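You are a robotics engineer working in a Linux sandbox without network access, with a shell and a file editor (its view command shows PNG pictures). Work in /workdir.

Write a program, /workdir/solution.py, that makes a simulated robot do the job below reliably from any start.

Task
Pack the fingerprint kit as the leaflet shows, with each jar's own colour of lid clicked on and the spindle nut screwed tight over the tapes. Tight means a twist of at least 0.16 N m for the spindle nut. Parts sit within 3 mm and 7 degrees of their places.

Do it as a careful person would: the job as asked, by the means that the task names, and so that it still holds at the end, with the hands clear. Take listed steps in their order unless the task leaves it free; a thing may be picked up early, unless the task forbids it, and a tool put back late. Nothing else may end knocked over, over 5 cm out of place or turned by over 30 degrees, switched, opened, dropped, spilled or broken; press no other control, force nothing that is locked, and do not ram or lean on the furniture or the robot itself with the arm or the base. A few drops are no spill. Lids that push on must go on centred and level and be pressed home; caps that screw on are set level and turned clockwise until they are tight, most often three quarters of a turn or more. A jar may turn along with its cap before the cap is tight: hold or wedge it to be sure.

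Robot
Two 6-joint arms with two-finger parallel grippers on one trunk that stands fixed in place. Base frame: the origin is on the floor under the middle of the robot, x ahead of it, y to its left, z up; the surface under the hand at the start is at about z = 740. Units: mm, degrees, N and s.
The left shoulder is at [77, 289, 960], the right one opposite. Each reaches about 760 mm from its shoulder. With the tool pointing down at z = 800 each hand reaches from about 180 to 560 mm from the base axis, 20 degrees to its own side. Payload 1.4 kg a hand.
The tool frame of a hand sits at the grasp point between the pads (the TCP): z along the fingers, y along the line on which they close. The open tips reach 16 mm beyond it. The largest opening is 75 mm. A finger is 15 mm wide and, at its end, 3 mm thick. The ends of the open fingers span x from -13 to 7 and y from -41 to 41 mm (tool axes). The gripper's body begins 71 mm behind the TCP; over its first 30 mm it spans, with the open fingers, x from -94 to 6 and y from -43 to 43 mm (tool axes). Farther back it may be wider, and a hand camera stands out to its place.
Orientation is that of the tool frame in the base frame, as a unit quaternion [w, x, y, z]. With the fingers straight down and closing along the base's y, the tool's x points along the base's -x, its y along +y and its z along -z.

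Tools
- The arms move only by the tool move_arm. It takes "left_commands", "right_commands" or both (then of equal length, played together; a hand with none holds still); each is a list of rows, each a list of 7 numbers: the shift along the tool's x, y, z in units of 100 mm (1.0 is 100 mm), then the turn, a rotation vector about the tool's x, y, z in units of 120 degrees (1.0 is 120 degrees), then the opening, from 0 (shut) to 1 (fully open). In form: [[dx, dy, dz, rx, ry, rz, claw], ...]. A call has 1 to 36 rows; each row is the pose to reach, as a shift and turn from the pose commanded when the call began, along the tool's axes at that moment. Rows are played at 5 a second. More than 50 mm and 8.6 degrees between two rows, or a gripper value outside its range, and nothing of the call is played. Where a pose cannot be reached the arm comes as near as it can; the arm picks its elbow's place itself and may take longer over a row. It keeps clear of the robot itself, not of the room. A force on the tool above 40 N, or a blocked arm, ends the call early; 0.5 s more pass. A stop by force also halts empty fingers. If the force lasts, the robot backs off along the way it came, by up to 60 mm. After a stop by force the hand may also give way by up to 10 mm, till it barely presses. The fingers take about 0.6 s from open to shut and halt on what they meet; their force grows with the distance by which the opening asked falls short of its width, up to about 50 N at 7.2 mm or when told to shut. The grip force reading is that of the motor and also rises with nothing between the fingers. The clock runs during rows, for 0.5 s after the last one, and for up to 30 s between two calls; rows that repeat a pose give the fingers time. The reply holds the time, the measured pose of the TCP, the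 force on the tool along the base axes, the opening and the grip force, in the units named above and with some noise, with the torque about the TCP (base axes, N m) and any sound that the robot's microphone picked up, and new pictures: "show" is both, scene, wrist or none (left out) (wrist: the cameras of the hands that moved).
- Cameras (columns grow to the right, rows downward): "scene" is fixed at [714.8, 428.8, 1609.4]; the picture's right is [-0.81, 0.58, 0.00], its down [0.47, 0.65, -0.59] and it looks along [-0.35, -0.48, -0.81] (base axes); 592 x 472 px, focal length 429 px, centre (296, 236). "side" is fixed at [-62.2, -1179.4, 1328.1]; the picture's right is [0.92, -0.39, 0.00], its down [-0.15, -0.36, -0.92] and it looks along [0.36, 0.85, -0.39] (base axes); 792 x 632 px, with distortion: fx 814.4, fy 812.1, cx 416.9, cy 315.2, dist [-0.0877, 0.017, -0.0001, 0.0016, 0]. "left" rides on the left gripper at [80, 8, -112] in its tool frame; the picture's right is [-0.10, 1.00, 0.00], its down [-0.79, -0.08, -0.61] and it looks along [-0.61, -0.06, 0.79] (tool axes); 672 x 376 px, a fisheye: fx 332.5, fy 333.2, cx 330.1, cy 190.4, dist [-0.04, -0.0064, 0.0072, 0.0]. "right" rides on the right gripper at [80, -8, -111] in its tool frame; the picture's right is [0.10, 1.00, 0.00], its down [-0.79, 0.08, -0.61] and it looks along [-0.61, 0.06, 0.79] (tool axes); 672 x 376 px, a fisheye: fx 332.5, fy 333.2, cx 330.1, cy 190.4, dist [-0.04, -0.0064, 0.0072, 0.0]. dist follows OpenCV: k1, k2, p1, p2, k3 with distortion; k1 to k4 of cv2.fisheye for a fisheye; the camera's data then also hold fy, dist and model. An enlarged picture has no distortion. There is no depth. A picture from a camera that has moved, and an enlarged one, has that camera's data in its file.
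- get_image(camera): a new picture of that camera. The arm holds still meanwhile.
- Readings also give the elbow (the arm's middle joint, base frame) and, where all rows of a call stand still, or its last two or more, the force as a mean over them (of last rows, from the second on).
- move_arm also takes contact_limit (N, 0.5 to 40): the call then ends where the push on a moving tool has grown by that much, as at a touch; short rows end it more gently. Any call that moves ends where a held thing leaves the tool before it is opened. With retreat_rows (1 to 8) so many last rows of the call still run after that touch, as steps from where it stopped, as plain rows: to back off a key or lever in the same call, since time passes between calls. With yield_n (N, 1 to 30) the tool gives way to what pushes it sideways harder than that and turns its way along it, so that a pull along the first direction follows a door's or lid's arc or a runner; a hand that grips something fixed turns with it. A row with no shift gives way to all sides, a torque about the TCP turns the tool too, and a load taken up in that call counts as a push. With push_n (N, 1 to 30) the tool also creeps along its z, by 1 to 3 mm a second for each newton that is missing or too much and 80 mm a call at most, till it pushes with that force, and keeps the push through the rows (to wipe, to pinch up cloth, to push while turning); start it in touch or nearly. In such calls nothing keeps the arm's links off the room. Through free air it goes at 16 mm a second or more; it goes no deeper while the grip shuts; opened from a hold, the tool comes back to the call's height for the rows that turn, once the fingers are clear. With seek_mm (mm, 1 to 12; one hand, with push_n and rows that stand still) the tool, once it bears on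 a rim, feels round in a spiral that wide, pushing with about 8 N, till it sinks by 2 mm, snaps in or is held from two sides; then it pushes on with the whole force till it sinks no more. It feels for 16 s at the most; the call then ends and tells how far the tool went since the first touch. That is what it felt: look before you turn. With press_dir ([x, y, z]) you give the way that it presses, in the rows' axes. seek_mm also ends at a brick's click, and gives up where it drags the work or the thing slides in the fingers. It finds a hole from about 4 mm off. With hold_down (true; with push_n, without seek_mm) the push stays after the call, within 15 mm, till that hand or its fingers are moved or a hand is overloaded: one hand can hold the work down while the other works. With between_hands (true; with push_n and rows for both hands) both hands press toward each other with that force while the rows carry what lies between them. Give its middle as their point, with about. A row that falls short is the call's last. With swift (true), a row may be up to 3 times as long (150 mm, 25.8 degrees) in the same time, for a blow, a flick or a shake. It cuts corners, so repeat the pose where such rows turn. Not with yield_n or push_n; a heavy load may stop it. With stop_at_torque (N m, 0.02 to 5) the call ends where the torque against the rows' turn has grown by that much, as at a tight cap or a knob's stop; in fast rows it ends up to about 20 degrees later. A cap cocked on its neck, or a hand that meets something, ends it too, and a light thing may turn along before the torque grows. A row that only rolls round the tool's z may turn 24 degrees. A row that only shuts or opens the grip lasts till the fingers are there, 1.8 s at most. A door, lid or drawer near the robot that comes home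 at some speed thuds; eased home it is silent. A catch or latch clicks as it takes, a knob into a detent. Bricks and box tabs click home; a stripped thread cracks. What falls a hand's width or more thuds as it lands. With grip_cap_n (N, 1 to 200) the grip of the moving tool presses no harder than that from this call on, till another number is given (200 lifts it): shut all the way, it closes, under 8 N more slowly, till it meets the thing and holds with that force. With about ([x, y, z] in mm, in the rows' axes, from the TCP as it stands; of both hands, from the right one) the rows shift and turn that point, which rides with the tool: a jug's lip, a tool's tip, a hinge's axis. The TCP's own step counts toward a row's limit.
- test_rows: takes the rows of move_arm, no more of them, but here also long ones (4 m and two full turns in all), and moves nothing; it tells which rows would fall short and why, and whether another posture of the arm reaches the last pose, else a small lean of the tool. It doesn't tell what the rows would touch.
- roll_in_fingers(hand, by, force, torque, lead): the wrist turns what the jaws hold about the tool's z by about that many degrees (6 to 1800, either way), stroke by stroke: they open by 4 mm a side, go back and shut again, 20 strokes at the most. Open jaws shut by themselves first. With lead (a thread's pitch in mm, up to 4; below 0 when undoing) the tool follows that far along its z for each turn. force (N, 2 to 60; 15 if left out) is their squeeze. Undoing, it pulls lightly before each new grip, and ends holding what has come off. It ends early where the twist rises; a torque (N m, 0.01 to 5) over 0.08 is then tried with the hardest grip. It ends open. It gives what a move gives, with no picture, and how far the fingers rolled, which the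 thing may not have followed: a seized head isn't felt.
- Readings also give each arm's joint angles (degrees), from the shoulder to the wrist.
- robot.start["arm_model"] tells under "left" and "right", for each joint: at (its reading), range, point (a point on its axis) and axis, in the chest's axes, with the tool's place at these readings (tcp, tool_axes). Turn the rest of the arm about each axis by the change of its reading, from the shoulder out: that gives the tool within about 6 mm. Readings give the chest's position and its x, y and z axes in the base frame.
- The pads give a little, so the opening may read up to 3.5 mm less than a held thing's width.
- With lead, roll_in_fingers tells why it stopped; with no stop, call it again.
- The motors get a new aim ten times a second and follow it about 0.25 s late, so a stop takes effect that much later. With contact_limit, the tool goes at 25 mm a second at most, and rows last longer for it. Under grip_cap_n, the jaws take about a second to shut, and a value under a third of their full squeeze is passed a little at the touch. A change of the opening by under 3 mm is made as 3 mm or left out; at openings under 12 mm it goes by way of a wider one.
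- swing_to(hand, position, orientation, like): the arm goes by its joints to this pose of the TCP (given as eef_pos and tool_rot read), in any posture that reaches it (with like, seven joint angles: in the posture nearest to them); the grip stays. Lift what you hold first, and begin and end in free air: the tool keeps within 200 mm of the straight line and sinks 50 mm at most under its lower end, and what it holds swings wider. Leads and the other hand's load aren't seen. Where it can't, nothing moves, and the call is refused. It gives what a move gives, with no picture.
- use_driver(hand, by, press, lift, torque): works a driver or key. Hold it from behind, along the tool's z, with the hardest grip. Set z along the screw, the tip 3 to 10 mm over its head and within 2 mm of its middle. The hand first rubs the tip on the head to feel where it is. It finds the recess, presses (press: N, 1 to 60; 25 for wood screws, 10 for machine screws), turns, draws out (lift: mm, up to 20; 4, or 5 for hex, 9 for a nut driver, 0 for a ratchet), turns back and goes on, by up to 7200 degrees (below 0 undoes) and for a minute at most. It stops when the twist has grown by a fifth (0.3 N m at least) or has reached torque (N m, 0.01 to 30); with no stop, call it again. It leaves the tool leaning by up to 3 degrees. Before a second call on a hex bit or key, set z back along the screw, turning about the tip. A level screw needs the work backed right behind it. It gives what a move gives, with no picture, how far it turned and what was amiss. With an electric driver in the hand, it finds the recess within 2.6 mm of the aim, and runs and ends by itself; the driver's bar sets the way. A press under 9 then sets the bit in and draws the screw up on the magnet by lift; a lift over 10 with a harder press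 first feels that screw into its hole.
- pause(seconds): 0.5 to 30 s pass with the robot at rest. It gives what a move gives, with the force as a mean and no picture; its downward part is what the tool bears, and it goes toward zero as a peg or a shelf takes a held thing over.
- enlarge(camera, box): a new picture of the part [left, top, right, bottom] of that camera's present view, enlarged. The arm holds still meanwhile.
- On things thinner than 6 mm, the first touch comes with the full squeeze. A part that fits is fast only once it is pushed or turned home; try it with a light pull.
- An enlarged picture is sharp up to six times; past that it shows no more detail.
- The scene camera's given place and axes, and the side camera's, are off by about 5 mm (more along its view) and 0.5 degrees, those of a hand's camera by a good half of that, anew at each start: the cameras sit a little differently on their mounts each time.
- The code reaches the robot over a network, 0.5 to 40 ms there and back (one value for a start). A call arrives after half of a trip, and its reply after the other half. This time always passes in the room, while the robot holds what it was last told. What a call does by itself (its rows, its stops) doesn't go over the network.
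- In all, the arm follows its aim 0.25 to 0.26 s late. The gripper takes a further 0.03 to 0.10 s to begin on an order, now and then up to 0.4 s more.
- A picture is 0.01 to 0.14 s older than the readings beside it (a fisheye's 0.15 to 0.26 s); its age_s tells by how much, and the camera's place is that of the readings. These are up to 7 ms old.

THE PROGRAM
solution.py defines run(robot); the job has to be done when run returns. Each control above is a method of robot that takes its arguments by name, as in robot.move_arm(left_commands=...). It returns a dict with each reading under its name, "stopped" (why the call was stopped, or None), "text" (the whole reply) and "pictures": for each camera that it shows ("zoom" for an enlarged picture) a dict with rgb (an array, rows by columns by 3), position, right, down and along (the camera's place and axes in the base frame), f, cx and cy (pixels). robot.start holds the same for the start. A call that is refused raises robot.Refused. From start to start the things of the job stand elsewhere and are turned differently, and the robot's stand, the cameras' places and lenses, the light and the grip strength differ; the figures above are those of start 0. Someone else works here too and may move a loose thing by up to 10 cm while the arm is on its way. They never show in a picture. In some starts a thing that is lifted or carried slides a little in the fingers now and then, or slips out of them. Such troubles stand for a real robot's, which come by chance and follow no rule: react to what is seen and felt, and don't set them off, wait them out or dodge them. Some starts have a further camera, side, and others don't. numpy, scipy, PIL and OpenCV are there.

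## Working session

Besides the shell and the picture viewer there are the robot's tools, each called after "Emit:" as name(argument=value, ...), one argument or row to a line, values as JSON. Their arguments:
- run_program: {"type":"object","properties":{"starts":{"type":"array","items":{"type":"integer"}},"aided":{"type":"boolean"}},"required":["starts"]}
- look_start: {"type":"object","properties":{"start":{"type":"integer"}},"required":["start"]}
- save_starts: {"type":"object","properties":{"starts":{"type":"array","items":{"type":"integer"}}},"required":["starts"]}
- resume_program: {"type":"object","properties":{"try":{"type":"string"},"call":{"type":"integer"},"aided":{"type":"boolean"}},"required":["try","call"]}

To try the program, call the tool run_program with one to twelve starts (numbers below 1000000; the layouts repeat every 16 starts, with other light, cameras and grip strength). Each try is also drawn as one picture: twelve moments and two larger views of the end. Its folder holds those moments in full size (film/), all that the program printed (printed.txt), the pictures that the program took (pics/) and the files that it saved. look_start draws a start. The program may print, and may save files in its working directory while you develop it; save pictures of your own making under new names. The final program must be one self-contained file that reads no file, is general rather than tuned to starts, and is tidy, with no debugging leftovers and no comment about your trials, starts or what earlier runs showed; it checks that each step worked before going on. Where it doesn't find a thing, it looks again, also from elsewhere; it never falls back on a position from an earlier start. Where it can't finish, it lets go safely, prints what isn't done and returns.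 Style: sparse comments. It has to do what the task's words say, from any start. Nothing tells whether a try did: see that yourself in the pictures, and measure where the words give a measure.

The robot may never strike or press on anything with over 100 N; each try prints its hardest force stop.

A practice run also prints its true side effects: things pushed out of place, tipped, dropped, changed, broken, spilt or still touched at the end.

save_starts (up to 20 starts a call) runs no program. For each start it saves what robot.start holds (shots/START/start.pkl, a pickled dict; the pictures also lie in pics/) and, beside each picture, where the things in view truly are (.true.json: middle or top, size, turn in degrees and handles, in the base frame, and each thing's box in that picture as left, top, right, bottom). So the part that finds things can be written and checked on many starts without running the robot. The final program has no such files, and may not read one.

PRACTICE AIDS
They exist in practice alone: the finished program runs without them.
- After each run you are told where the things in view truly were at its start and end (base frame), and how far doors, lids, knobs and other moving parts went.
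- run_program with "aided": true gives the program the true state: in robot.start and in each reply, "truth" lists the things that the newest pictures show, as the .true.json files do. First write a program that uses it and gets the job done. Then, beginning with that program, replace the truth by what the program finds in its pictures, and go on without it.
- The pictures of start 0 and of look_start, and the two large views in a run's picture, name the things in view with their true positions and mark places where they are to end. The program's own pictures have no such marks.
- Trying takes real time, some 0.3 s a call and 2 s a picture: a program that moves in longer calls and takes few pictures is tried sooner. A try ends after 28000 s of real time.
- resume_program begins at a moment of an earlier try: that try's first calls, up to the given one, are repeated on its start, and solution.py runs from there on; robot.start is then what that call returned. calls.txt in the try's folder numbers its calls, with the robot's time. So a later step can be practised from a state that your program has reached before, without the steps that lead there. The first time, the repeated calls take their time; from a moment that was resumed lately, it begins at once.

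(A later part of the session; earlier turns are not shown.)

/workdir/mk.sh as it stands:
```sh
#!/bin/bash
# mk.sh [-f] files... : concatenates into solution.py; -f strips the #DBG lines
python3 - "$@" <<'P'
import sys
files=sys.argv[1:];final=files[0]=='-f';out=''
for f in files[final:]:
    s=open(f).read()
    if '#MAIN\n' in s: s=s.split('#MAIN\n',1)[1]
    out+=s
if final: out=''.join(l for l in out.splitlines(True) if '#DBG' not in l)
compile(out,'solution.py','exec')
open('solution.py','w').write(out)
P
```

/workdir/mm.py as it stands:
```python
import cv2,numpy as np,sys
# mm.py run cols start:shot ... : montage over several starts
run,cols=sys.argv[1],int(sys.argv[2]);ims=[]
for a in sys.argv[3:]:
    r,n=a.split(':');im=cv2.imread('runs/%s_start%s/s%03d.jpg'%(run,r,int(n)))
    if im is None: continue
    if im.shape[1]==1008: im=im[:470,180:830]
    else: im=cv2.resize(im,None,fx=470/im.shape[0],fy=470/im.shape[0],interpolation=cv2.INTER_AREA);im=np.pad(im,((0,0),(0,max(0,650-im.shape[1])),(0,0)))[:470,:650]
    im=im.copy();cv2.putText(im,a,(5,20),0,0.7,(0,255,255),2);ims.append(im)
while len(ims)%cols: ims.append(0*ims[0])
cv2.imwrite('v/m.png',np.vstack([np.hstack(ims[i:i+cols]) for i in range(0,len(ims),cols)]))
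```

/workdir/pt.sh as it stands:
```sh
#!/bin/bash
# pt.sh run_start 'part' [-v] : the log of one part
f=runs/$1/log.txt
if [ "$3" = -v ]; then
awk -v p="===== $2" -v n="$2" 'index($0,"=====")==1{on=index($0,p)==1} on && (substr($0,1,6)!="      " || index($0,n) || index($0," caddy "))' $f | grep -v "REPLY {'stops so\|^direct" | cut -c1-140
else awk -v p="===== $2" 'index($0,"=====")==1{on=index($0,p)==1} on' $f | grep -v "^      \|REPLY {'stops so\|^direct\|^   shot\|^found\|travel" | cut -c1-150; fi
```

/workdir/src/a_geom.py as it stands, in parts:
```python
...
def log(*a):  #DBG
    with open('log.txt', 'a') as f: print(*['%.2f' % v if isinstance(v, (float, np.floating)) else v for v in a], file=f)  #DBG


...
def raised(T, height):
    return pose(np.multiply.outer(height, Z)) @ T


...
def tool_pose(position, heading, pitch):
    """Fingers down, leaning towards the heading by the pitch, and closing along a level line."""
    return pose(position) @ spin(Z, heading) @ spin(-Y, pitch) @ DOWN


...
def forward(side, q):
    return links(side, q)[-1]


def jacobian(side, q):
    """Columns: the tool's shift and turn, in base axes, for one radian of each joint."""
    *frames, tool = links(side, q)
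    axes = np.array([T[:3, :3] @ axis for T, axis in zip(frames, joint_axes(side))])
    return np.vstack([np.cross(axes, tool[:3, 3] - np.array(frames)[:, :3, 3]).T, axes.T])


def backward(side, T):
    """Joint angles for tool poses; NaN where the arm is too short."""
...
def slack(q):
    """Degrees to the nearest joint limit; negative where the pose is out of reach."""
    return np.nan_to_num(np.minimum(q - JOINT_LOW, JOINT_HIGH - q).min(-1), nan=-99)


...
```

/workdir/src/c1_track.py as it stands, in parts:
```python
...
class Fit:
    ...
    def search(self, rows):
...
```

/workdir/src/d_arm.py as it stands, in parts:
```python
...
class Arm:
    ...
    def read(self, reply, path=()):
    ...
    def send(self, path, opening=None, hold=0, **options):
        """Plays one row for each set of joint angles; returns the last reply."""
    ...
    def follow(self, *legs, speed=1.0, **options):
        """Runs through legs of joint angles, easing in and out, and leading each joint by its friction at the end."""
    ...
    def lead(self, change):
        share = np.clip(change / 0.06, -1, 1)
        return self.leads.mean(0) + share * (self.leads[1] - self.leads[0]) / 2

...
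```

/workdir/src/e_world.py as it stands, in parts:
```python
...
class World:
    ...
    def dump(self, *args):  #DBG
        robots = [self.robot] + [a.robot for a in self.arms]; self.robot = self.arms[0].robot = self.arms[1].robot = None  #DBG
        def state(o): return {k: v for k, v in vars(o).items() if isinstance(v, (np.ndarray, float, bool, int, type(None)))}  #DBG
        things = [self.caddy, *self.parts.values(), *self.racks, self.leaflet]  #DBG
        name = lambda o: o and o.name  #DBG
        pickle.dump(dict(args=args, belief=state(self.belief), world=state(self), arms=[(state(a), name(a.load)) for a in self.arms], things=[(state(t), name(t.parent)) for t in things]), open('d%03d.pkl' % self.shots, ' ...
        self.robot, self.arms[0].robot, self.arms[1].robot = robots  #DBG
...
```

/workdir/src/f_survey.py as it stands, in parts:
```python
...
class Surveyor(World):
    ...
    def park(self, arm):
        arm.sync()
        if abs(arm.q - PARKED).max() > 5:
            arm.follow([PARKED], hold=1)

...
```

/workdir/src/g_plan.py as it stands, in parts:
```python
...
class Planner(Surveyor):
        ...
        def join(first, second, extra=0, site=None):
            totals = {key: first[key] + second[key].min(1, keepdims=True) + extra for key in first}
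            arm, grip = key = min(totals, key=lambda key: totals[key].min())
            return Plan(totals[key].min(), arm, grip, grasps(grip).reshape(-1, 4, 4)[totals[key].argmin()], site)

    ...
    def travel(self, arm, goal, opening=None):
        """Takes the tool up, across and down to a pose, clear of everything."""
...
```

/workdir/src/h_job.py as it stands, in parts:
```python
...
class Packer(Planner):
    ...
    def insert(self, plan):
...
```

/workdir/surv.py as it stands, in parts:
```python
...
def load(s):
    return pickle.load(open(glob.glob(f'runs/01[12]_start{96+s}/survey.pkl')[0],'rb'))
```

```bash
cd /workdir; ./pt.sh 032_start112 'outer brush' | head -34; ./pt.sh 032_start114 'outer brush' | head -18;  ./pt.sh 032_start116 'torch' | head -18; ./pt.sh 032_start119 'torch' | head -18
```

```text
===== outer brush 107.91
plan outer brush 0.10 left Grip(width=24, tips=112, heading=None) pitch -0.00 heading -12.00 site None q [ 8.05 43.41 69.14 69.66 90.55 -1.43]
  colour 0.44
    lower [0.92 1.72 0.36] dq [ 0.29  0.36  3.75 -4.03  0.    0.  ] err [ 0.24 -0.12  0.24  0.01  0.01  0.08]
  colour 0.44
    lower [ 0.73  1.49 -0.94] dq [ 0.26  0.73  6.13 -6.88  0.    0.  ] err [ 0.24 -0.21  0.15 -0.01  0.01 -0.01]
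    lower [1.89 1.3  2.13] dq [ 0.19 -0.01  1.39 -1.48  0.    0.  ] err [ 0.22 -0.36  0.85 -0.43 -0.01  0.01]
    lower [1.1  1.62 1.12] dq [ 0.22  0.25  1.15 -1.33  0.    0.  ] err [ 0.24 -0.05  0.11  0.13 -0.    0.06]
    lower [ 3.1   1.52 -2.64] dq [ 0.25  0.12  1.48 -1.25  0.    0.  ] err [ 0.27 -0.73  0.57  0.36 -0.01 -0.04]
  off [-2.7   2.1   2.64 -0.15 -0.12  0.33]
  gripped 22.10
  in hand [-4.76 -2.52  2.65 -1.31  1.13  0.35] 22.10
  bring 1 0.11 -55.15 [58.66 31.62 87.51 62.04 92.08  6.06]
  align [ 1.07  4.26 45.39] 0.29 +- [0.25 0.14 0.51 0.09 0.14 0.81] force [ 3.5 -4.9 -0.5]
    lower [ 0.45  2.74 -2.06] dq [ 0.46  0.69  1.27 -2.24  0.    0.  ] err [ 0.19 -0.12 -0.54  0.25 -0.1   0.  ]
  align [ 2.    3.07 33.08] 0.25 +- [0.27 0.15 0.47 0.12 0.15 0.82] force [-1.2  2.6  1.1]
    lower [ 1.16  1.92 -1.98] dq [ 0.49  0.51  1.05 -1.72  0.    0.  ] err [ 0.28  0.03 -0.52  0.4  -0.03  0.02]
    lower [ 0.    2.89 -0.76] dq [ 0.18  0.37  0.71 -1.2   0.    0.  ] err [ 0.18  0.23 -0.72  0.36 -0.05 -0.  ]
    lower [0.21 1.76 0.65] dq [ 0.21  0.51  0.44 -1.04  0.    0.  ] err [ 0.12  0.2  -0.42  0.17  0.01 -0.04]
    lower [-0.94  2.51 -0.73] dq [ 0.17  0.34  1.1  -1.49  0.    0.  ] err [ 0.1  -0.35  0.17 -0.36  0.04 -0.09]
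  entered [-3.23  8.35 14.51] 14 force [ 0.7 -1.9  8.5]
  align [-0.53  4.18 20.8 ] 0.95 +- [0.49 0.21 0.52 0.13 0.26 1.51] force [ 0.7 -1.9  8.5]
  watched [-1.08  5.75 21.88]
  RIM
  align [ 0.4   2.41 43.97] 0.43 +- [0.32 0.14 0.26 0.07 0.16 1.49] force [-3.5  5.3 -0.9]
    lower [ 0.05  2.77 -0.45] dq [ 0.21  0.23  1.63 -2.22  0.    0.  ] err [ 0.28 -0.16 -0.04 -0.18  0.09 -0.02]
  align [ 0.67  3.35 34.32] 0.68 +- [0.24 0.13 0.28 0.07 0.12 1.49] force [ 0.8 -0.2  2.6]
    lower [ 0.49  3.1  -1.04] dq [ 0.32  0.09  1.88 -2.61  0.    0.  ] err [ 0.25 -0.07 -0.21 -0.12 -0.02  0.02]
    lower [ 0.23  2.97 -0.12] dq [ 0.31  0.23  1.12 -1.6   0.    0.  ] err [ 0.26 -0.03 -0.27 -0.03  0.05 -0.03]
    lower [0.67 2.4  0.01] dq [ 0.28  0.2   1.08 -1.52  0.    0.  ] err [ 0.28 -0.35  0.25 -0.34  0.01  0.  ]
    lower [ 0.86  2.24 -1.08] dq [ 0.23  0.17  1.15 -1.61  0.    0.  ] err [ 0.33 -0.18 -0.26  0.19 -0.03 -0.  ]
  entered [-0.77  5.45 15.59] 14 force [-0.1  0.2  5.9]
  align [ 0.88  3.77 21.01] 0.48 +- [0.24 0.15 0.5  0.09 0.14 1.96] force [-0.1  0.2  5.9]
  RIM
===== outer brush 206.83
plan outer brush 2.84 left Grip(width=24, tips=112, heading=None) pitch 20.00 heading -12.00 site None q [17.4  40.92 72.02 43.48 91.26  3.62]
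  colour 0.45
    lower [-4.13 -3.17 -1.84] dq [-0.8   1.23  2.24 -3.41  0.    0.  ] err [-0.32  0.35 -0.95  0.36 -0.11 -0.15]
  colour 0.47
    lower [-1.75 -1.16 -1.27] dq [-0.45  1.19  4.99 -6.5   0.    0.  ] err [-0.33  0.   -0.24 -0.05  0.03  0.05]
    lower [-3.25 -0.76 -1.44] dq [-0.21  0.3   0.87 -1.45  0.    0.  ] err [-0.21  0.1  -0.62  0.18  0.   -0.  ]
    lower [-2.83 -0.51 -0.22] dq [-0.18  0.35  1.27 -1.7   0.    0.  ] err [-0.28  0.17 -0.45  0.03 -0.11 -0.04]
    lower [-2.37 -0.66  2.02] dq [-0.15  0.53  0.44 -1.    0.    0.  ] err [-0.23  0.06  0.13 -0.51  0.01 -0.05]
  off [ 1.28 -1.11 -2.65  0.16  0.36 -0.47]
  gripped 23.20
  in hand [ 5.36  0.48  1.64  0.54 -1.1  -0.43] 23.20
  bring 1 1.53 -26.20 [28.74 45.96 62.02 49.49 89.5   1.05]
  align [-0.64 -3.63 51.09] 0.21 +- [0.28 0.14 0.3  0.08 0.17 0.69] force [-10.1   4.6  -3.6]
    lower [-5.15  1.51 -4.54] dq [-0.14  0.34  3.11 -3.59  0.    0.  ] err [-0.09  0.1  -0.91  0.24 -0.    0.01]
  align [-2.12 -6.43 29.87] 1.13 +- [0.24 0.13 0.26 0.07 0.14 0.7 ] force [ 6.2 -3.1  1.6]
    lower [-3.58  0.29  0.33] dq [-0.18 -0.24  1.71 -2.59  0.    0.  ] err [-0.16  0.63 -0.84 -0.   -0.05 -0.07]
    lower [-2.32 -0.41 -0.57] dq [-0.17  0.32  1.41 -1.43  0.    0.  ] err [-0.21  0.13 -0.31  0.15 -0.01 -0.04]
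===== torch 97.05
plan torch 0.80 right Grip(width=28.8, tips=64, heading=None) pitch -5.00 heading -12.00 site None q [-17.84  27.84 109.66  50.62  90.53  -2.34]
    lower [ 3.07 -2.79  1.19] dq [ 0.45  1.43  2.86 -4.27  0.   -0.7 ] err [ 0.28 -0.59  1.11 -0.39 -0.14 -0.34]
    lower [ 2.93 -1.85  1.16] dq [ 0.23  2.9   4.24 -7.11  0.    0.  ] err [ 0.24 -0.55  1.13 -0.61 -0.01  0.11]
    lower [ 2.36 -1.62 -0.14] dq [ 0.16  0.05  1.43 -2.15  0.    0.  ] err [ 0.19 -0.56  0.61 -0.05  0.08  0.01]
    lower [ 2.72 -1.8   0.74] dq [ 0.12  0.3   1.16 -1.7   0.    0.  ] err [ 0.15 -0.36  0.59 -0.05 -0.03  0.06]
    lower [ 2.28 -1.59  0.88] dq [ 0.13  0.35  1.22 -1.86  0.    0.  ] err [ 0.13 -0.29  0.51 -0.09 -0.01  0.05]
  off [-2.43 -1.02 -1.1   0.3  -0.2   0.28]
  gripped 28.20
  in hand [-2.21  2.69 -0.02  1.48 -0.07  0.23] 28.20
  bring 1 0.31 85.48 [ 40.29  50.78  66.24  68.    93.14 -41.91]
  align [-1.17 -0.54 45.48] 0.69 +- [0.15 0.08 0.3  0.08 0.12 0.81] force [ 3.6  3.2 -0.2]
    lower [ 4.47 -0.85 -1.4 ] dq [ 0.23 -0.54  3.3  -3.22  0.    0.  ] err [ 0.45 -0.84  1.17 -0.26 -0.11  0.04]
  align [-0.94 -3.34 33.74] 0.69 +- [0.16 0.08 0.3  0.07 0.12 0.91] force [3.  2.8 0.8]
    lower [ 5.12 -2.53 -1.65] dq [ 0.75 -0.31  2.7  -2.27  0.68  0.  ] err [ 0.54 -0.61  0.71  0.03 -0.1  -0.04]
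    lower [ 4.14 -0.53 -0.04] dq [ 0.55 -0.62  2.91 -2.26  0.    0.  ] err [ 0.43 -0.7   1.21 -0.37  0.04 -0.02]
    lower [ 3.21 -1.21 -1.04] dq [ 0.45 -0.7   2.42 -2.18  0.    0.  ] err [ 0.43 -0.77  1.06 -0.37  0.09  0.  ]
    lower [ 3.1   1.13 -0.77] dq [ 0.34 -0.72  3.3  -2.58  0.    0.  ] err [ 0.13 -0.74  1.09 -0.2  -0.06 -0.07]
===== torch 76.55
plan torch 6.46 right Grip(width=28.8, tips=64, heading=None) pitch 35.00 heading -24.00 site None q [-21.5   57.26  60.22  27.67  91.82   4.35]
    lower [-1.1   0.46 -0.14] dq [-0.31  0.52  3.45 -4.57  0.    0.  ] err [-0.02 -0.1   0.29 -0.6  -0.13 -0.18]
    lower [-2.57  0.43 -2.27] dq [-0.17  1.49  4.64 -6.6   0.    0.  ] err [ 0.05  0.04 -0.44 -0.15  0.04  0.07]
    lower [-1.52  0.03  0.87] dq [ 0.06  0.54  0.4  -1.02  0.    0.  ] err [-0.01  0.27 -0.47  0.07 -0.02 -0.01]
    lower [-1.14  0.3  -0.58] dq [ 0.03  0.54  0.54 -0.82  0.    0.  ] err [ 0.    0.09 -0.48  0.26 -0.04  0.01]
  off [ 1.27 -0.16 -0.19  0.13  0.12  0.33]
  gripped 28.40
  in hand [ 3.24 -0.62  5.17  0.64 -0.81  0.15] 28.40
  bring 1 2.96 36.73 [ 37.24   6.25 140.29  -0.94  90.87   2.77]
  align [-1.52  4.04 47.5 ] 0.96 +- [0.22 0.12 0.18 0.12 0.23 0.8 ] force [0.8 0.1 2.7]
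    lower [-3.8  -2.11 -2.58] dq [-0.12  1.79  2.04 -4.75  0.    0.  ] err [-0.11 -0.19 -0.05 -0.66 -0.01 -0.04]
  align [-1.55  4.03 32.43] 0.97 +- [0.19 0.11 0.14 0.1  0.18 0.8 ] force [0.3 0.2 1.5]
    lower [-2.4  -1.24 -2.1 ] dq [-0.13  1.26  1.26 -3.44  0.    0.  ] err [-0.07 -0.26  0.04 -0.41  0.    0.05]
    lower [-1.54 -3.08 -1.93] dq [-0.1   1.05  1.2  -2.44  0.    0.  ] err [ 0.1  -0.2  -0.18 -0.22 -0.13 -0.07]
    lower [-1.72 -2.64 -1.49] dq [ 0.17  1.25  0.78 -2.08  0.    0.  ] err [ 0.13 -0.26  0.08 -0.55  0.02 -0.01]
    lower [-1.26 -1.87  0.2 ] dq [ 0.15  1.44  0.82 -2.48  0.    0.  ] err [ 0.1   0.11 -0.01 -0.47 -0.   -0.04]
  entered [ 5.5  -9.79 19.21] 14 force [-0.6 -0.2  6. ]
```

```bash
cd /workdir; cat > drift.py <<'E'
import sys,re,glob,numpy as np
num=lambda s:[float(x) for x in re.findall(r'-?\d+\.?\d*',s)]
for d in sorted(glob.glob('runs/%s_start*'%sys.argv[1])):
    out={'left':[],'right':[]};cur=None
    for l in open(d+'/log.txt'):
        if l.startswith('====='): part=''.join(x[0] if i==0 and len(l.split())>3 else x[:3] for i,x in enumerate(l.split()[1:-1]))
        if l.startswith(('plan','strokes')): cur=[part];out[re.search('left|right',l)[0]].append(cur)
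        if l.startswith('    lower'): cur.append(num(l)[:3])
        if 'stopped' in l and 'REPLY' in l and cur: out['left' if 'left' in l else 'right'].append(['|'])
    for a in out: print(d[-3:],a[0],' '.join(c[0]+('(%.0f,%.0f,%.0f)'%tuple(np.round(np.mean(c[1:],0))+0.0) if len(c)>1 else '') for c in out[a][:20]))
E
python3 drift.py 032; grep -c swing runs/032_start112/calls.txt; grep -n swing runs/032_start112/calls.txt | tr '\n' ' '
```

```text
112 l bjar(0,0,-1) wjar(0,0,0) rjar rjar(0,0,0) blid(-1,0,0) wlid(0,0,0) rlid(0,1,0) obru(1,2,0) ibru(1,0,1) wan(1,0,0)
112 r wcar(0,1,-1) bcar(0,0,0) ibox(-1,0,0) ltap(0,-2,0) utap(0,-1,-1) snut(0,0,1) snut(-1,0,0) | | tor(1,0,1) lou(0,1,0)
113 l bjar(-1,0,-1) wjar(1,0,0) rjar(1,-1,0) blid(-2,0,-1) wlid(0,0,0) rlid(0,0,0) obru(-1,-1,-1) ibru(-1,-1,0) wan(0,-2,0)
113 r wcar(0,0,-1) bcar(0,0,0) ibox(-1,0,0) ltap ltap(0,1,0) utap utap(0,1,0) snut(0,0,0) snut(0,0,0) | | tor(0,0,1) lou(0,0,0)
114 l bjar(0,1,0) wjar(0,1,-1) blid(-2,1,-1) wlid(0,1,-1) obru(-2,-1,0) ibru(0,-1,1) wan(-2,-1,0)
114 r rjar(-1,-1,-1) rlid(-1,0,-1) wcar(-1,0,1) wcar(-1,0,-1) bcar(0,0,0) bcar(-2,-1,0) bcar(1,1,-1) bcar(-1,0,1) bcar ibox(-1,0,0) ibox(-2,0,-1) ltap(0,0,-1) utap(-2,-1,0) | snut(1,-1,0) snut(1,-1,-1) | | tor(-1,0,-1) lou(0,0,0)
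115 l bjar(0,0,-1) wjar(1,0,0) rjar(0,0,1) blid(0,0,0) wlid(0,0,0) obru(0,0,0) ibru(0,1,-2) wan(0,2,-2)
115 r rlid(0,0,0) wcar(0,0,0) bcar(-1,0,0) ibox(0,-1,0) ltap(0,0,0) utap(0,0,0) snut(-1,0,-1) snut(1,0,1) | | tor(1,0,0) tor(1,0,1) lou(-1,0,1) lou(-1,0,1) lou(0,0,0) lou(0,0,1) lou(1,1,-1) lou(0,0,0) lou(-1,-1,0) lou(1,0,0)
116 l wjar(-1,0,0) rjar(0,0,0) wlid(-1,0,1) snut(1,-2,1) | | obru(-3,-1,-1) ibru(-2,-1,1) wan(-1,-1,1)
116 r bjar bjar(0,0,-1) blid(-1,0,1) rlid(0,0,0) wcar(0,0,0) bcar(-1,-1,0) ibox(-1,-1,0) ltap(0,0,0) utap(0,0,0) snut(1,0,0) tor(4,1,0) tor(2,1,-2) lou(0,5,-22) | lou(-4,3,-4)
117 l wjar(-2,0,-1) rjar(-1,1,0) blid(0,0,-1) rlid | rlid | rlid(0,0,0) ibox(0,0,0) ltap(0,-1,0) snut(0,-1,3) | | obru obru obru obru obru obru obru
117 r bjar(-1,-1,-1) wlid(0,0,0) wcar(0,4,-1) wcar(-1,5,-2) wcar(1,5,0) wcar(1,3,0) wcar(0,4,-1) wcar(1,2,0) wcar(0,5,0) wcar(0,1,-1) bcar(-1,2,-1) ibox(1,0,0) utap(-2,0,-2) snut(-1,1,0) tor(-2,-1,0) lou(0,-1,0)
118 l bjar
118 r 
119 l bjar(-2,0,-1) wjar(0,1,0) rjar(1,0,0) wlid(-1,0,0) rlid(-1,0,-1) obru(-1,2,-1) ibru(0,0,1) wan(1,1,1)
119 r blid(0,1,0) wcar(0,0,0) bcar(0,0,1) ibox(0,0,0) ltap(0,0,0) utap(0,0,0) snut(0,1,0) snut(0,0,0) | | tor(-2,-1,-1) lou(1,-1,0)
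3
1:1 0.8 s swing_to 2:2 1.6 s swing_to 440:440 861.6 s swing_to 
```

```bash
cd /workdir; cat > exp_a.py <<'E'
#MAIN


def run(robot):
    w = Packer(robot)
    for a in w.arms: Surveyor.park(w, a)
    arm = w.arms[0]; rng = np.random.default_rng(1); out = []
    poses = []
    while len(poses) < 36:
        T = tool_pose([rng.uniform(280, 470), rng.uniform(0, 400), rng.uniform(905, 915)], rng.uniform(-70, 40), rng.uniform(0, 35))
        if slack(backward(1, raised(T, 25))) > 3: poses.append(T)
    def rec(tag, i, goal, start): out.append((tag, i, goal, start, arm.aim, arm.q, arm.force, arm.torque))
    def swing(q):
        arm.command = forward(1, q)
        quaternion = np.roll(Rotation.from_matrix(arm.command[:3, :3]).as_quat(), 1)
        r = robot.swing_to(hand='left', position=arm.command[:3, 3].tolist(), orientation=quaternion.tolist(), like=np.insert(q, 2, 0).tolist())
        arm.read(r); return r
    for phase in 'AB':
        for i, T in enumerate(poses):
            r = arm.follow([backward(1, raised(T, 23))], hold=2)
            if 'reach' in r['text']: print(phase, i, 'reach')
            for h in (10, 0):
                start = arm.q; goal = backward(1, raised(T, h)); still = abs(goal - start) < [0, 0, 0, 0, .6, .6]
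                goal = np.where(still, start, goal)
                aim = np.where(still, arm.aim, goal + arm.lead(goal - start))
                if phase == 'A': arm.send(np.linspace(arm.aim, aim, 5)[1:], hold=2)
                else: r = swing(aim)
                rec(phase, i, goal, start)
                if phase == 'B' and h == 0:
                    arm.read(robot.pause(seconds=0.5)); rec('P', i, goal, start)
    print(r['text'])
    pickle.dump(out, open('probe.pkl', 'wb'))
E
./mk.sh src/[a-h]*.py exp_a.py
```

```text
(no output)
```

Emit:
run_program(
  starts=[112,116,117],
)

```text
start 112: the program ran to its end; ended at 420 s after 256 calls; force stops 0; side effects: none; picture: runs/035_start112/film.png
truly, at the start (base frame, mm): kit caddy middle [383.0, -36.0, 788.0], turned 5.0 degrees; powder jar middle [244.0, 143.0, 763.0], turned -52.0 degrees; powder jar middle [378.0, 354.0, 763.0], turned -165.0 degrees; powder jar middle [554.0, 276.0, 763.0], turned 99.0 degrees; powder brush middle [454.0, 245.0, 813.0], turned -94.0 degrees; powder brush middle [447.0, 141.0, 813.0], turned -94.0 degrees; magnetic wand middle [451.0, 193.0, 797.0], turned -94.0 degrees; card pack middle [407.0, -379.0, 781.0], turned -120.0 degrees; card pack middle [383.0, -421.0, 781.0], turned -120.0 degrees; ink box middle [431.0, -337.0, 781.0], turned -120.0 degrees; ultraviolet torch middle [553.0, -347.0, 783.0], turned 137.0 degrees; brass loupe middle [547.0, -223.0, 762.0], turned -136.0 degrees; lifting tape roll middle [271.0, -316.0, 752.0], turned 0.0 degrees; lifting tape roll middle [232.0, -424.0, 752.0], turned -110.0 degrees; jar lid middle [370.0, 265.0, 747.0], turned 87.0 degrees; jar lid middle [360.0, 162.0, 747.0], turned -32.0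 degrees
truly, at the end (base frame, mm): kit caddy middle [383.0, -36.0, 788.0], turned 5.0 degrees; powder jar middle [244.0, 143.0, 763.0], turned -52.0 degrees; powder jar middle [378.0, 354.0, 763.0], turned -165.0 degrees; powder jar middle [554.0, 276.0, 763.0], turned 99.0 degrees; powder brush middle [454.0, 245.0, 813.0], turned -94.0 degrees; powder brush middle [447.0, 141.0, 813.0], turned -94.0 degrees; magnetic wand middle [451.0, 193.0, 797.0], turned -94.0 degrees; card pack middle [407.0, -379.0, 781.0], turned -120.0 degrees; card pack middle [383.0, -421.0, 781.0], turned -120.0 degrees; ink box middle [431.0, -337.0, 781.0], turned -120.0 degrees; ultraviolet torch middle [553.0, -347.0, 783.0], turned 137.0 degrees; brass loupe middle [547.0, -223.0, 762.0], turned -136.0 degrees; lifting tape roll middle [271.0, -316.0, 752.0], turned 0.0 degrees; lifting tape roll middle [232.0, -424.0, 752.0], turned -110.0 degrees; jar lid middle [370.0, 265.0, 747.0], turned 87.0 degrees; jar lid middle [360.0, 162.0, 747.0], turned -32.0 degrees
clock: 418.5
left_eef_pos: [421.4, 177.0, 907.9]
left_tool_rot: [0.003, -0.255, 0.967, 0.003]
left_force: [-0.3, -0.2, 2.9]
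left_ft_torque: [0.06, 0.06, 0.0]
left_gripper_width: 75.0
left_gripper_force: 0.1
left_joint angles: [14.4, 32.5, 0.0, 79.0, 68.4, 90.4, 43.9]
left_elbow: [217.0, 260.0, 1183.0]
right_eef_pos: [209.0, -405.5, 1048.5]
right_tool_rot: [0.251, 0.288, 0.92, -0.085]
right_force: [-0.1, 0.1, 0.3]
right_ft_torque: [0.02, 0.0, -0.02]
right_gripper_width: 75.0
right_gripper_force: 0.1
right_joint angles: [-34.6, -35.4, 0.0, 115.2, 69.4, 90.7, -0.1]
right_elbow: [-49.2, -224.8, 1174.8]
chest position: [-0.0, 0.1, 959.9]
chest axes: [[1.0, 0.0, 0.0], [0.0, 1.0, 0.0], [0.0, 0.0, 1.0]]

start 116: the program ran to its end; ended at 422 s after 256 calls; force stops 0; side effects: none; picture: runs/035_start116/film.png
truly, at the start (base frame, mm): kit caddy middle [445.0, -44.0, 788.0], turned 98.0 degrees; powder jar middle [249.0, -54.0, 763.0], turned -11.0 degrees; powder jar middle [338.0, 281.0, 763.0], turned -1.0 degrees; powder jar middle [375.0, 360.0, 763.0], turned 139.0 degrees; powder brush middle [488.0, 291.0, 813.0], turned -97.0 degrees; powder brush middle [474.0, 188.0, 813.0], turned -97.0 degrees; magnetic wand middle [481.0, 240.0, 797.0], turned -97.0 degrees; card pack middle [474.0, -322.0, 781.0], turned -79.0 degrees; card pack middle [483.0, -369.0, 781.0], turned -79.0 degrees; ink box middle [465.0, -274.0, 781.0], turned -79.0 degrees; ultraviolet torch middle [321.0, -390.0, 783.0], turned 47.0 degrees; brass loupe middle [257.0, -428.0, 762.0], turned -51.0 degrees; lifting tape roll middle [274.0, -233.0, 752.0], turned 83.0 degrees; lifting tape roll middle [440.0, -457.0, 752.0], turned -123.0 degrees; jar lid middle [281.0, 24.0, 747.0], turned 48.0 degrees; jar lid middle [622.0, 404.0, 747.0], turned 101.0 degrees
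truly, at the end (base frame, mm): kit caddy middle [445.0, -44.0, 788.0], turned 98.0 degrees; powder jar middle [249.0, -54.0, 763.0], turned -11.0 degrees; powder jar middle [338.0, 281.0, 763.0], turned -1.0 degrees; powder jar middle [375.0, 360.0, 763.0], turned 139.0 degrees; powder brush middle [488.0, 291.0, 813.0], turned -97.0 degrees; powder brush middle [474.0, 188.0, 813.0], turned -97.0 degrees; magnetic wand middle [481.0, 240.0, 797.0], turned -97.0 degrees; card pack middle [474.0, -322.0, 781.0], turned -79.0 degrees; card pack middle [483.0, -369.0, 781.0], turned -79.0 degrees; ink box middle [465.0, -274.0, 781.0], turned -79.0 degrees; ultraviolet torch middle [321.0, -390.0, 783.0], turned 47.0 degrees; brass loupe middle [257.0, -428.0, 762.0], turned -51.0 degrees; lifting tape roll middle [274.0, -233.0, 752.0], turned 83.0 degrees; lifting tape roll middle [440.0, -457.0, 752.0], turned -123.0 degrees; jar lid middle [281.0, 24.0, 747.0], turned 48.0 degrees; jar lid middle [622.0, 404.0, 747.0], turned 101.0 degrees
clock: 420.9
left_eef_pos: [421.1, 177.5, 907.0]
left_tool_rot: [0.003, -0.254, 0.967, 0.002]
left_force: [-1.2, 0.1, 2.4]
left_ft_torque: [0.07, 0.06, 0.04]
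left_gripper_width: 75.0
left_gripper_force: 0.0
left_joint angles: [14.3, 32.3, 0.0, 79.6, 67.9, 90.3, 43.8]
left_elbow: [216.0, 260.0, 1183.1]
right_eef_pos: [209.0, -406.8, 1048.7]
right_tool_rot: [0.251, 0.288, 0.921, -0.082]
right_force: [-0.5, 0.1, -0.1]
right_ft_torque: [0.05, 0.0, 0.01]
right_gripper_width: 75.0
right_gripper_force: 0.0
right_joint angles: [-35.3, -35.1, 0.0, 115.0, 69.5, 90.2, -0.6]
right_elbow: [-47.9, -224.0, 1175.9]
chest position: [-0.1, -0.1, 960.0]
chest axes: [[1.0, 0.0, 0.0], [0.0, 1.0, 0.0], [0.0, 0.0, 1.0]]

start 117: the program ran to its end; ended at 423 s after 256 calls; force stops 0; side effects: none; picture: runs/035_start117/film.png
truly, at the start (base frame, mm): kit caddy middle [553.0, 1.0, 788.0], turned 90.0 degrees; powder jar middle [371.0, 307.0, 763.0], turned -6.0 degrees; powder jar middle [336.0, 464.0, 763.0], turned 40.0 degrees; powder jar middle [699.0, 342.0, 763.0], turned 39.0 degrees; powder brush middle [507.0, 330.0, 813.0], turned -121.0 degrees; powder brush middle [453.0, 242.0, 813.0], turned -121.0 degrees; magnetic wand middle [480.0, 286.0, 797.0], turned -121.0 degrees; card pack middle [523.0, -340.0, 781.0], turned -83.0 degrees; card pack middle [529.0, -387.0, 781.0], turned -83.0 degrees; ink box middle [517.0, -292.0, 781.0], turned -83.0 degrees; ultraviolet torch middle [598.0, -213.0, 783.0], turned 41.0 degrees; brass loupe middle [388.0, -370.0, 762.0], turned -27.0 degrees; lifting tape roll middle [351.0, -44.0, 752.0], turned -6.0 degrees; lifting tape roll middle [417.0, -258.0, 752.0], turned 94.0 degrees; jar lid middle [610.0, 356.0, 747.0], turned -153.0 degrees; jar lid middle [308.0, 236.0, 747.0], turned 135.0 degrees
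truly, at the end (base frame, mm): kit caddy middle [553.0, 1.0, 788.0], turned 90.0 degrees; powder jar middle [371.0, 307.0, 763.0], turned -6.0 degrees; powder jar middle [336.0, 464.0, 763.0], turned 40.0 degrees; powder jar middle [699.0, 342.0, 763.0], turned 39.0 degrees; powder brush middle [507.0, 330.0, 813.0], turned -121.0 degrees; powder brush middle [453.0, 242.0, 813.0], turned -121.0 degrees; magnetic wand middle [480.0, 286.0, 797.0], turned -121.0 degrees; card pack middle [523.0, -340.0, 781.0], turned -83.0 degrees; card pack middle [529.0, -387.0, 781.0], turned -83.0 degrees; ink box middle [517.0, -292.0, 781.0], turned -83.0 degrees; ultraviolet torch middle [598.0, -213.0, 783.0], turned 41.0 degrees; brass loupe middle [388.0, -370.0, 762.0], turned -27.0 degrees; lifting tape roll middle [351.0, -44.0, 752.0], turned -6.0 degrees; lifting tape roll middle [417.0, -258.0, 752.0], turned 94.0 degrees; jar lid middle [610.0, 356.0, 747.0], turned -153.0 degrees; jar lid middle [308.0, 236.0, 747.0], turned 135.0 degrees
clock: 422.0
left_eef_pos: [421.9, 176.9, 907.3]
left_tool_rot: [0.005, -0.255, 0.967, 0.0]
left_force: [-0.3, 0.3, 2.1]
left_ft_torque: [0.05, 0.05, 0.04]
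left_gripper_width: 75.1
left_gripper_force: 0.1
left_joint angles: [14.4, 32.4, 0.0, 79.4, 67.8, 90.3, 43.8]
left_elbow: [215.9, 260.1, 1183.0]
right_eef_pos: [210.5, -403.1, 1049.0]
right_tool_rot: [0.254, 0.292, 0.919, -0.076]
right_force: [-0.4, -0.2, 0.5]
right_ft_torque: [0.03, -0.01, -0.01]
right_gripper_width: 75.1
right_gripper_force: 0.0
right_joint angles: [-34.7, -35.4, 0.0, 115.2, 69.5, 89.8, 0.6]
right_elbow: [-48.9, -224.1, 1175.0]
chest position: [-0.0, -0.1, 960.0]
chest axes: [[1.0, 0.0, 0.0], [0.0, 1.0, 0.0], [0.0, 0.0, 1.0]]
```

```bash
cd /workdir; cat > t18.py <<'E'
import sys; sys.path.insert(0,'src')
from h_job import *
for s in (112,116,117):
    out=pickle.load(open(f'runs/035_start{s}/probe.pkl','rb'))
    for ph in 'ABP':
        R=[o for o in out if o[0]==ph]
        if ph!='P': R=R[1::2]
        miss=np.array([forward(1,o[5])[:3,3]-forward(1,o[2])[:3,3] for o in R]);err=np.array([o[2]-o[5] for o in R])
        print(s,ph,'miss mean',miss.mean(0),'sd',miss.std(0),'thirds',*[m.mean(0).round(1) for m in np.array_split(miss,3)],'err',err.mean(0),err.std(0))
    for ph in 'AB':
        R=[o for o in out if o[0]==ph]
        lag=np.array([o[4]-o[5] for o in R]);tau=np.array([jacobian(1,o[5]).T@np.r_[o[6]/1000,o[7]] for o in R])
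        k=(lag*tau).sum(0)/(tau*tau).sum(0)
        print('   ',ph,'1/k',1/k,'resid',(lag-k*tau).std(0),'lag',lag.mean(0),lag.std(0))
E
python3 t18.py
```

```text
112 A miss mean [ 0.11  0.01 -0.49] sd [0.48 0.32 0.71] thirds [ 0.1 -0.  -0.6] [ 0.1  0.1 -0.8] [ 0.2 -0.  -0.1] err [ 0.01 -0.15  0.07 -0.03  0.   -0.  ] [0.06 0.13 0.21 0.2  0.04 0.05]
112 B miss mean [-1.46  0.46 -0.61] sd [0.42 0.61 0.55] thirds [-1.4  0.1 -0.5] [-1.4  0.6 -0.6] [-1.5  0.7 -0.7] err [-0.03 -0.11  0.03 -0.41 -0.03 -0.02] [0.06 0.14 0.21 0.19 0.05 0.05]
112 P miss mean [-0.15  0.05 -0.82] sd [0.37 0.29 0.37] thirds [-0.2 -0.1 -0.8] [-0.2  0.  -0.8] [-0.1  0.2 -0.9] err [-0.02 -0.13 -0.02  0.02 -0.03 -0.03] [0.06 0.12 0.19 0.19 0.06 0.05]
    A 1/k [-20.5  -10.1   -5.51  15.55  -1.36  -0.28] resid [0.09 0.2  0.25 0.22 0.41 0.37] lag [ 0.01  0.07  0.22 -0.61  0.08  0.1 ] [0.09 0.2  0.23 0.22 0.41 0.47]
    B 1/k [-41.63  -5.74  -3.14   1.98  -2.17  -0.27] resid [0.08 0.2  0.2  0.29 0.35 0.37] lag [-0.01  0.12  0.24 -1.08  0.1   0.08] [0.08 0.2  0.21 0.23 0.36 0.47]
116 A miss mean [ 0.06 -0.11 -0.72] sd [0.52 0.29 0.56] thirds [ 0.2 -0.1 -0.7] [-0.  -0.  -0.7] [ 0.  -0.2 -0.8] err [-0.01 -0.11 -0.04  0.09  0.    0.  ] [0.06 0.14 0.2  0.22 0.05 0.05]
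116 B miss mean [-1.1   0.43 -0.35] sd [0.51 0.61 0.63] thirds [-1.1  0.2 -0.3] [-1.2  0.6 -0.2] [-1.   0.5 -0.5] err [ 0.01 -0.06  0.03 -0.33 -0.    0.01] [0.08 0.11 0.21 0.21 0.06 0.05]
116 P miss mean [ 0.11  0.08 -0.65] sd [0.35 0.43 0.64] thirds [ 0.1  0.  -0.7] [ 0.1  0.1 -0.5] [ 0.1  0.1 -0.8] err [ 0.02 -0.08 -0.05  0.1   0.    0.  ] [0.07 0.12 0.21 0.2  0.07 0.06]
    A 1/k [ 26.43 -10.63 -13.1    9.23  -1.67  -0.58] resid [0.09 0.23 0.23 0.24 0.4  0.42] lag [-0.02  0.08  0.13 -0.49  0.07  0.04] [0.09 0.23 0.23 0.22 0.4  0.45]
    B 1/k [12.79 -3.72 -3.96 12.86 -0.83 -0.32] resid [0.09 0.18 0.22 0.23 0.44 0.4 ] lag [ 0.02  0.17  0.2  -0.99  0.1   0.05] [0.09 0.18 0.2  0.23 0.45 0.48]
117 A miss mean [ 0.49 -0.21 -0.45] sd [0.48 0.45 0.85] thirds [ 0.4  0.1 -0.5] [ 0.5 -0.3 -0.7] [ 0.5 -0.4 -0.2] err [-0.02 -0.16  0.08  0.06 -0.02 -0.05] [0.09 0.16 0.2  0.18 0.09 0.11]
117 B miss mean [-0.97  0.21 -0.56] sd [0.53 0.46 0.44] thirds [-0.8  0.1 -0.5] [-1.1  0.2 -0.7] [-1.   0.3 -0.5] err [-0.02 -0.1   0.02 -0.26 -0.01 -0.01] [0.05 0.15 0.21 0.19 0.06 0.05]
117 P miss mean [ 0.13 -0.09 -0.87] sd [0.41 0.3  0.55] thirds [ 0.3  0.1 -0.9] [ 0.  -0.1 -1. ] [ 0.1 -0.2 -0.7] err [-0.01 -0.12 -0.06  0.13 -0.01 -0.01] [0.05 0.15 0.18 0.18 0.05 0.05]
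    A 1/k [   17.18 -1199.33    -3.6      2.59     2.81    -0.53] resid [0.09 0.22 0.19 0.23 0.34 0.33] lag [ 0.01 -0.01  0.24 -0.49  0.07  0.09] [0.09 0.22 0.2  0.18 0.34 0.37]
    B 1/k [950.3   -3.8   -4.19 -89.07  -1.72  -0.22] resid [0.06 0.17 0.23 0.22 0.35 0.33] lag [-0.02  0.16  0.18 -0.92  0.06  0.07] [0.06 0.17 0.21 0.22 0.36 0.45]
```

```bash
cd /workdir
./pt.sh 032_start115 wand -v | grep -v "scene\|side\| caddy ok" | head -42; python3 rim.py 032 all | grep -v RIM | awk '{print substr($0,5)}' | sort | cut -c1-14,19-20,25-200 | awk -F'|' '{split($2,e," "); split($3,s," "); if (e[6]>4.5 || e[4]>-6.5 || s[4]>-6.5 || s[6]>1.6) print}'
```

```text
===== wand 235.72
plan wand 1.54 left Grip(width=15.8, tips=80, heading=None) pitch -5.00 heading 24.00 site None q [10.27 49.62 66.52 68.94 89.22 31.9 ]
  travel left [459.65 198.18 894.26] via 894.26 360.00 short 0.35
      left caddy NO share 0.86 n 38 of 44 sur 1.64 [ 0.43 -0.34  0.39 -0.14 -0.05  0.09]
      left wand ok share 0.79 n 63 of 80 sur 1.29 [-0.    0.06  0.12 -0.03  0.01  0.  ]
      left wand ok share 0.80 n 64 of 80 sur 0.29 [ 0.17  0.18  0.02  0.01 -0.    0.  ]
   shot 424 t 1615.00
    lower [-0.79  0.11 -2.04] dq [ 0.31  0.66  3.29 -3.91  0.    0.  ] err [ 0.   -0.24 -0.14  0.19 -0.03 -0.09]
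      left caddy NO share 0.88 n 35 of 40 sur 1.75 [ 0.25  0.73  0.15  0.01 -0.03  0.11]
      left wand ok share 0.78 n 64 of 82 sur 1.11 [ 0.02 -0.13  0.03 -0.01 -0.   -0.  ]
      left wand ok share 0.78 n 64 of 82 sur 0.32 [ 0.04 -0.16  0.03 -0.02  0.   -0.  ]
   shot 425 t 1616.90
    lower [ 0.25  0.19 -2.15] dq [ 0.02  1.25  4.57 -6.24  0.    0.  ] err [ 0.08 -0.59  0.51 -0.29 -0.02  0.03]
  off [-0.51 -0.01  2.12 -0.49  0.07 -0.06]
  gripped 15.00
      left caddy NO share 0.85 n 33 of 39 sur 1.88 [ 0.33  0.86  0.22  0.01 -0.04  0.14]
      left wand ok share 0.90 n 74 of 82 sur 0.88 [ 0.94 -0.05  0.22  0.05 -0.56  0.  ]
   shot 426 t 1623.00
  in hand [ 1.13  0.03  3.9   0.07 -0.59  0.  ] 15.00
  bring 1 1.34 -147.67 [ 51.89  49.15  66.11  64.43  97.32 -98.16]
  travel left [402.05 -33.45 892.25] via 1115.82 360.00 short -6.14
      left wand NO share 0.30 n 23 of 77 sur 4.80 [-0.46 -0.8   0.12 -0.3   0.16  0.  ]
      left wand ok share 0.60 n 49 of 77 sur 3.19 [ 1.68 -1.04 -3.06 -0.02 -0.14  0.  ]
      left wand ok share 0.61 n 51 of 77 sur 2.85 [ -7.04  -5.54 -10.45  -3.97   7.84   0.01]
   shot 427 t 1633.80
  align [ 2.74 -3.74 44.75] 1.03 +- [0.31 0.16 0.97 0.13 0.2  0.81] force [-6.5  6.9 -2.5]
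    lower [-2.04  1.01 -2.47] dq [-0.04  0.93  0.76 -1.29  0.95  0.  ] err [ 0.22  0.12 -0.66  0.51  0.6  -0.01]
      left wand ok share 0.52 n 41 of 78 sur 1.94 [-0.89 -0.22  0.19 -0.12  0.41  0.  ]
      left wand ok share 0.60 n 49 of 78 sur 2.83 [ 0.02  1.23 -3.92  0.39  0.82 -0.  ]
      left wand ok share 0.58 n 47 of 78 sur 1.03 [-6.02 -0.27  0.15 -0.47  3.83  0.01]
   shot 428 t 1636.00
  align [ 0.32 -2.07 28.92] 0.54 +- [0.38 0.14 1.26 0.14 0.2  0.91] force [-1.7  2.5  1. ]
    lower [1.28 2.55 0.09] dq [-0.22  1.34 -1.52  0.69  0.    0.  ] err [ 0.25  0.52 -0.9   0.4  -0.11  0.09]
    lower [ 0.1   4.89 -3.71] dq [ 0.34 -0.01  1.74 -2.04  0.    0.  ] err [ 0.05  0.02 -0.95  0.59 -0.29 -0.04]
    lower [-0.45  1.74 -1.66] dq [ 0.19  0.1   1.75 -1.8   0.    0.  ] err [ 0.07 -0.5   0.43 -0.34 -0.03 -0.02]
    lower [-0.63  2.48 -3.31] dq [ 0.09 -0.39  2.14 -2.02  0.    0.  ] err [ 0.18 -0.28 -0.22  0.16 -0.02  0.2 ]
  entered [-2.84  3.58 14.26] 14 force [ 4.6 -6.4  5.2]
      left wand ok share 0.63 n 42 of 66 sur 3.19 [ 1.24  0.74 -1.99  0.16 -0.28  0.  ]
      left wand ok share 0.76 n 52 of 66 sur 2.78 [ 6.97  2.52  2.7   1.33 -4.44  0.02]
      left wand ok share 0.75 n 59 of 66 sur 1.47 [ 7.2   2.61  5.42  1.74 -5.49  0.02]
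   shot 429 t 1648.30
  align [ 1.11 -2.68 16.94] 3.65 +- [0.59 0.23 1.05 0.22 0.52 0.99] force [ 4.6 -6.4  5.2]
black cards  p1 low1  -0.9   0.4 | ent   0.5  -0.3  -7.5 F   1.6 | seen   0.9  -2.4  -7.8 lean 3.5 sd 0.46 1.44 
black cards  p10 low4  -0.8   0.0 | ent  -1.1  -4.5  -4.6 F  12.4 | seen   0.7  -1.6  -7.6 lean 0.5 sd 0.10 0.24 
black cards  p5 low4  -0.3  -1.0 | ent   3.5  -7.8  -3.9 F   9.0 | seen   0.2   2.2 -10.8 lean 11.2 sd 0.32 0.60 
black cards  p1 low1   0.3  -0.1 | ent   0.3   0.0  -7.3 F   2.7 | seen   0.9  -3.2  -7.8 lean 2.1 sd 0.18 0.43 
black cards  p3 low1  -1.0  -0.2 | ent   0.0   0.4  -7.6 F   3.3 | seen   0.4  -4.1  -6.8 lean 2.9 sd 0.10 0.84 
black cards  p1 low4   1.5   2.1 | ent  -2.8  -1.6 -10.2 F   1.0 | seen  -0.7  -0.5  -9.2 lean 2.3 sd 0.21 0.91 
black jar    p1 low1   1.0  -0.8 | ent  -1.5  -0.5  -8.4 F  -0.8 | seen  -2.2  -0.9 -10.4 lean 2.0 sd 0.32 0.27 
black jar    p1 low4  -1.7  -0.8 | ent   0.0   0.5  -8.6 F   2.3 | seen  -0.9   3.6  -8.2 lean 2.0 sd 0.29 0.59 
ink box      p2 low4  -1.4   0.1 | ent  -0.2   5.8  -9.0 F   5.6 | seen  -0.7  -2.9  -4.3 lean 8.8 sd 0.10 0.27 
ink box      p1 low1   0.3  -0.8 | ent  -0.9   0.4  -8.7 F   2.4 | seen  -1.1   3.6  -7.5 lean 1.8 sd 0.22 0.51 
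ink box      p1 low1  -1.2  -0.2 | ent  -0.5  -0.3  -7.4 F   1.2 | seen   0.1   0.1  -5.4 lean 0.1 sd 0.10 0.24 
loupe        p1 low4  -1.2  -0.2 | ent  -2.4  -1.6  -8.0 F   1.2 | seen  -1.9  -0.1  -6.4 lean 2.6 sd 0.53 0.10 
lower tape   p1 low1  -0.8  -0.4 | ent   0.6   1.0  -5.8 F   0.4 | seen   0.6   0.4  -5.9 lean 0.2 sd 0.16 0.08 
lower tape   p1 low1   0.2  -0.6 | ent  -0.5   0.5  -7.2 F   2.0 | seen  -0.5   0.4  -6.3 lean 0.2 sd 0.10 0.19 
red jar      p1 low1  -0.5  -0.1 | ent   0.1  -0.1  -6.8 F   2.2 | seen  -0.1   0.9  -5.8 lean 2.0 sd 0.17 0.22 
spindle nut  p1 low1   0.0   1.2 | ent  -0.2   0.4  -5.9 F   8.3 | seen  -0.4   0.2  -5.2 lean 0.5 sd 0.17 0.13 
spindle nut  p1 low1   0.6  -1.2 | ent   0.5  -0.7  -7.0 F  10.4 | seen  -0.0  -0.4  -5.2 lean 0.3 sd 0.17 0.08 
spindle nut  p1 low1  -0.3   0.1 | ent   0.3  -0.1  -5.9 F  10.2 | seen   0.2   0.3  -5.8 lean 0.1 sd 0.17 0.09 
spindle nut  p1 low1   0.5  -0.1 | ent  -0.3   0.6  -6.3 F   6.0 | seen  -0.4   0.6  -5.3 lean 0.2 sd 0.26 0.10 
spindle nut  p1 low1  -0.6  -0.7 | ent  -0.3  -0.5  -6.7 F   5.2 | seen  -0.3  -0.4  -5.7 lean 0.2 sd 0.14 0.12 
spindle nut  p1 low1  -0.6  -0.4 | ent   0.4  -0.3  -6.1 F  15.8 | seen   0.1  -0.3  -5.8 lean 0.1 sd 0.24 0.08 
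spindle nut  p1 low2  -0.8  -1.2 | ent   1.1   1.4  -6.5 F   7.5 | seen   0.3  -0.5  -6.0 lean 0.1 sd 0.26 0.08 
torch        p5 low4   1.6   1.5 | ent  -2.3  -0.6 -12.6 F  -2.3 | seen   0.6  -2.0 -12.3 lean 3.7 sd 0.45 0.30 
torch        p4 low4   4.5   1.5 | ent   0.2  -0.1  -6.6 F  -0.8 | seen  -0.7   0.5  -6.0 lean 1.5 sd 0.32 0.11 
torch        p3 low4  -1.9  -1.5 | ent  -0.2  -0.5  -8.1 F   1.6 | seen  -1.1   1.5  -9.3 lean 6.2 sd 0.63 0.21 
wand         p1 low4  -0.6   2.5 | ent  -2.8   3.6  -7.7 F   5.2 | seen   1.1  -2.7  -5.1 lean 3.6 sd 0.59 0.23 
wand         p1 low4  -2.3  -1.2 | ent  -7.8  -3.4  -7.3 F  -1.1 | seen  -0.4   0.1  -5.5 lean 4.6 sd 0.91 0.15 
white cards  p1 low1  -1.2   0.2 | ent  -0.6   3.6  -6.1 F   6.7 | seen  -0.3   3.4  -5.4 lean 0.7 sd 0.16 0.31 
white cards  p2 low1  -0.4  -0.2 | ent  -0.0  -0.8  -7.6 F   2.3 | seen  -0.5  -6.1  -6.5 lean 4.6 sd 0.09 0.59 
```

```bash
cd /workdir; ./pt.sh 032_start114 'white cards' -v | grep -v "scene\|side\| caddy ok" | sed -n 10,40p; python3 mm.py 032 3 115:426 115:427 115:428 115:429 115:430 115:431
```

```text
    lower [-0.04 -0.49  0.96] dq [ 0.11  1.02  5.91 -6.99  0.    0.  ] err [ 0.05 -0.25  0.73 -0.57 -0.01  0.03]
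  off [-0.13 -0.56 -0.95 -0.4   0.06 -0.11]
  gripped 15.60
      right white cards ok share 0.98 n 55 of 56 sur 2.44 [ 0.36 -0.36 -1.15  0.79 -0.47 -0.45]
   shot 80 t 317.90
  in hand [ 0.36  0.32 -0.04  0.92 -0.47 -0.44] 15.60
  bring 1 0.87 3.85 [21.84 33.28 98.94 31.54 92.89 14.76]
  travel right [ 441.06 -152.96  858.67] via 857.57 360.00 short 2.00
      right white cards ok share 1.00 n 56 of 56 sur 1.95 [-0.    0.42 -0.12  0.34  0.06 -0.18]
   shot 81 t 323.30
  align [-4.12 -1.22 51.37] 0.59 +- [0.19 0.2  0.18 0.35 0.08 0.35] force [-5.7 -2.9 -1.7]
    lower [-0.8   1.2   0.51] dq [-0.61  0.95  2.54 -3.75  0.    0.  ] err [-0.12 -0.05  0.13 -0.08  0.    0.02]
      right white cards ok share 0.96 n 54 of 56 sur 0.85 [-0.03 -0.19 -0.   -0.2   0.04  0.08]
   shot 82 t 325.30
  align [-1.51 -0.53 35.21] 0.46 +- [0.17 0.18 0.18 0.31 0.07 0.3 ] force [-0.4  0.5  1.7]
    lower [-1.2   0.2   0.21] dq [-0.22  0.93  1.08 -1.97  0.    0.  ] err [-0.1   0.34 -0.5   0.26 -0.    0.05]
  entered [-0.59  3.58 15.94] 14 force [-1.2 -0.6  6.7]
      right white cards ok share 0.82 n 41 of 50 sur 2.54 [ 0.05  0.74 -0.17  0.32  0.01  0.03]
   shot 83 t 329.20
  align [-0.34  3.4  16.63] 0.67 +- [0.16 0.31 0.18 0.38 0.08 0.28] force [-1.2 -0.6  6.7]
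  down [-2.   16.33  1.28] force [-3.5 -1.6  7.9]
      right white cards ok share 0.70 n 55 of 81 sur 3.11 [-1.34  1.14 -1.88 -1.46  0.3  -0.21]
      right white cards ok share 0.71 n 47 of 81 sur 2.37 [-0.99  4.78  1.64 -1.02 -0.01 -0.04]
   shot 84 t 335.20
  seated True False [-0.68 15.29 -0.75] 4.58 caddy [480.04 -84.62 774.02]
FAILURE white cards it does not sit right
  travel right [ 213.66 -390.1  1035.39] via 921.45 800.00 short 18.00
   shot 85 t 342.50
   shot 86 t 342.50
   shot 87 t 342.50
   shot 88 t 342.50
```

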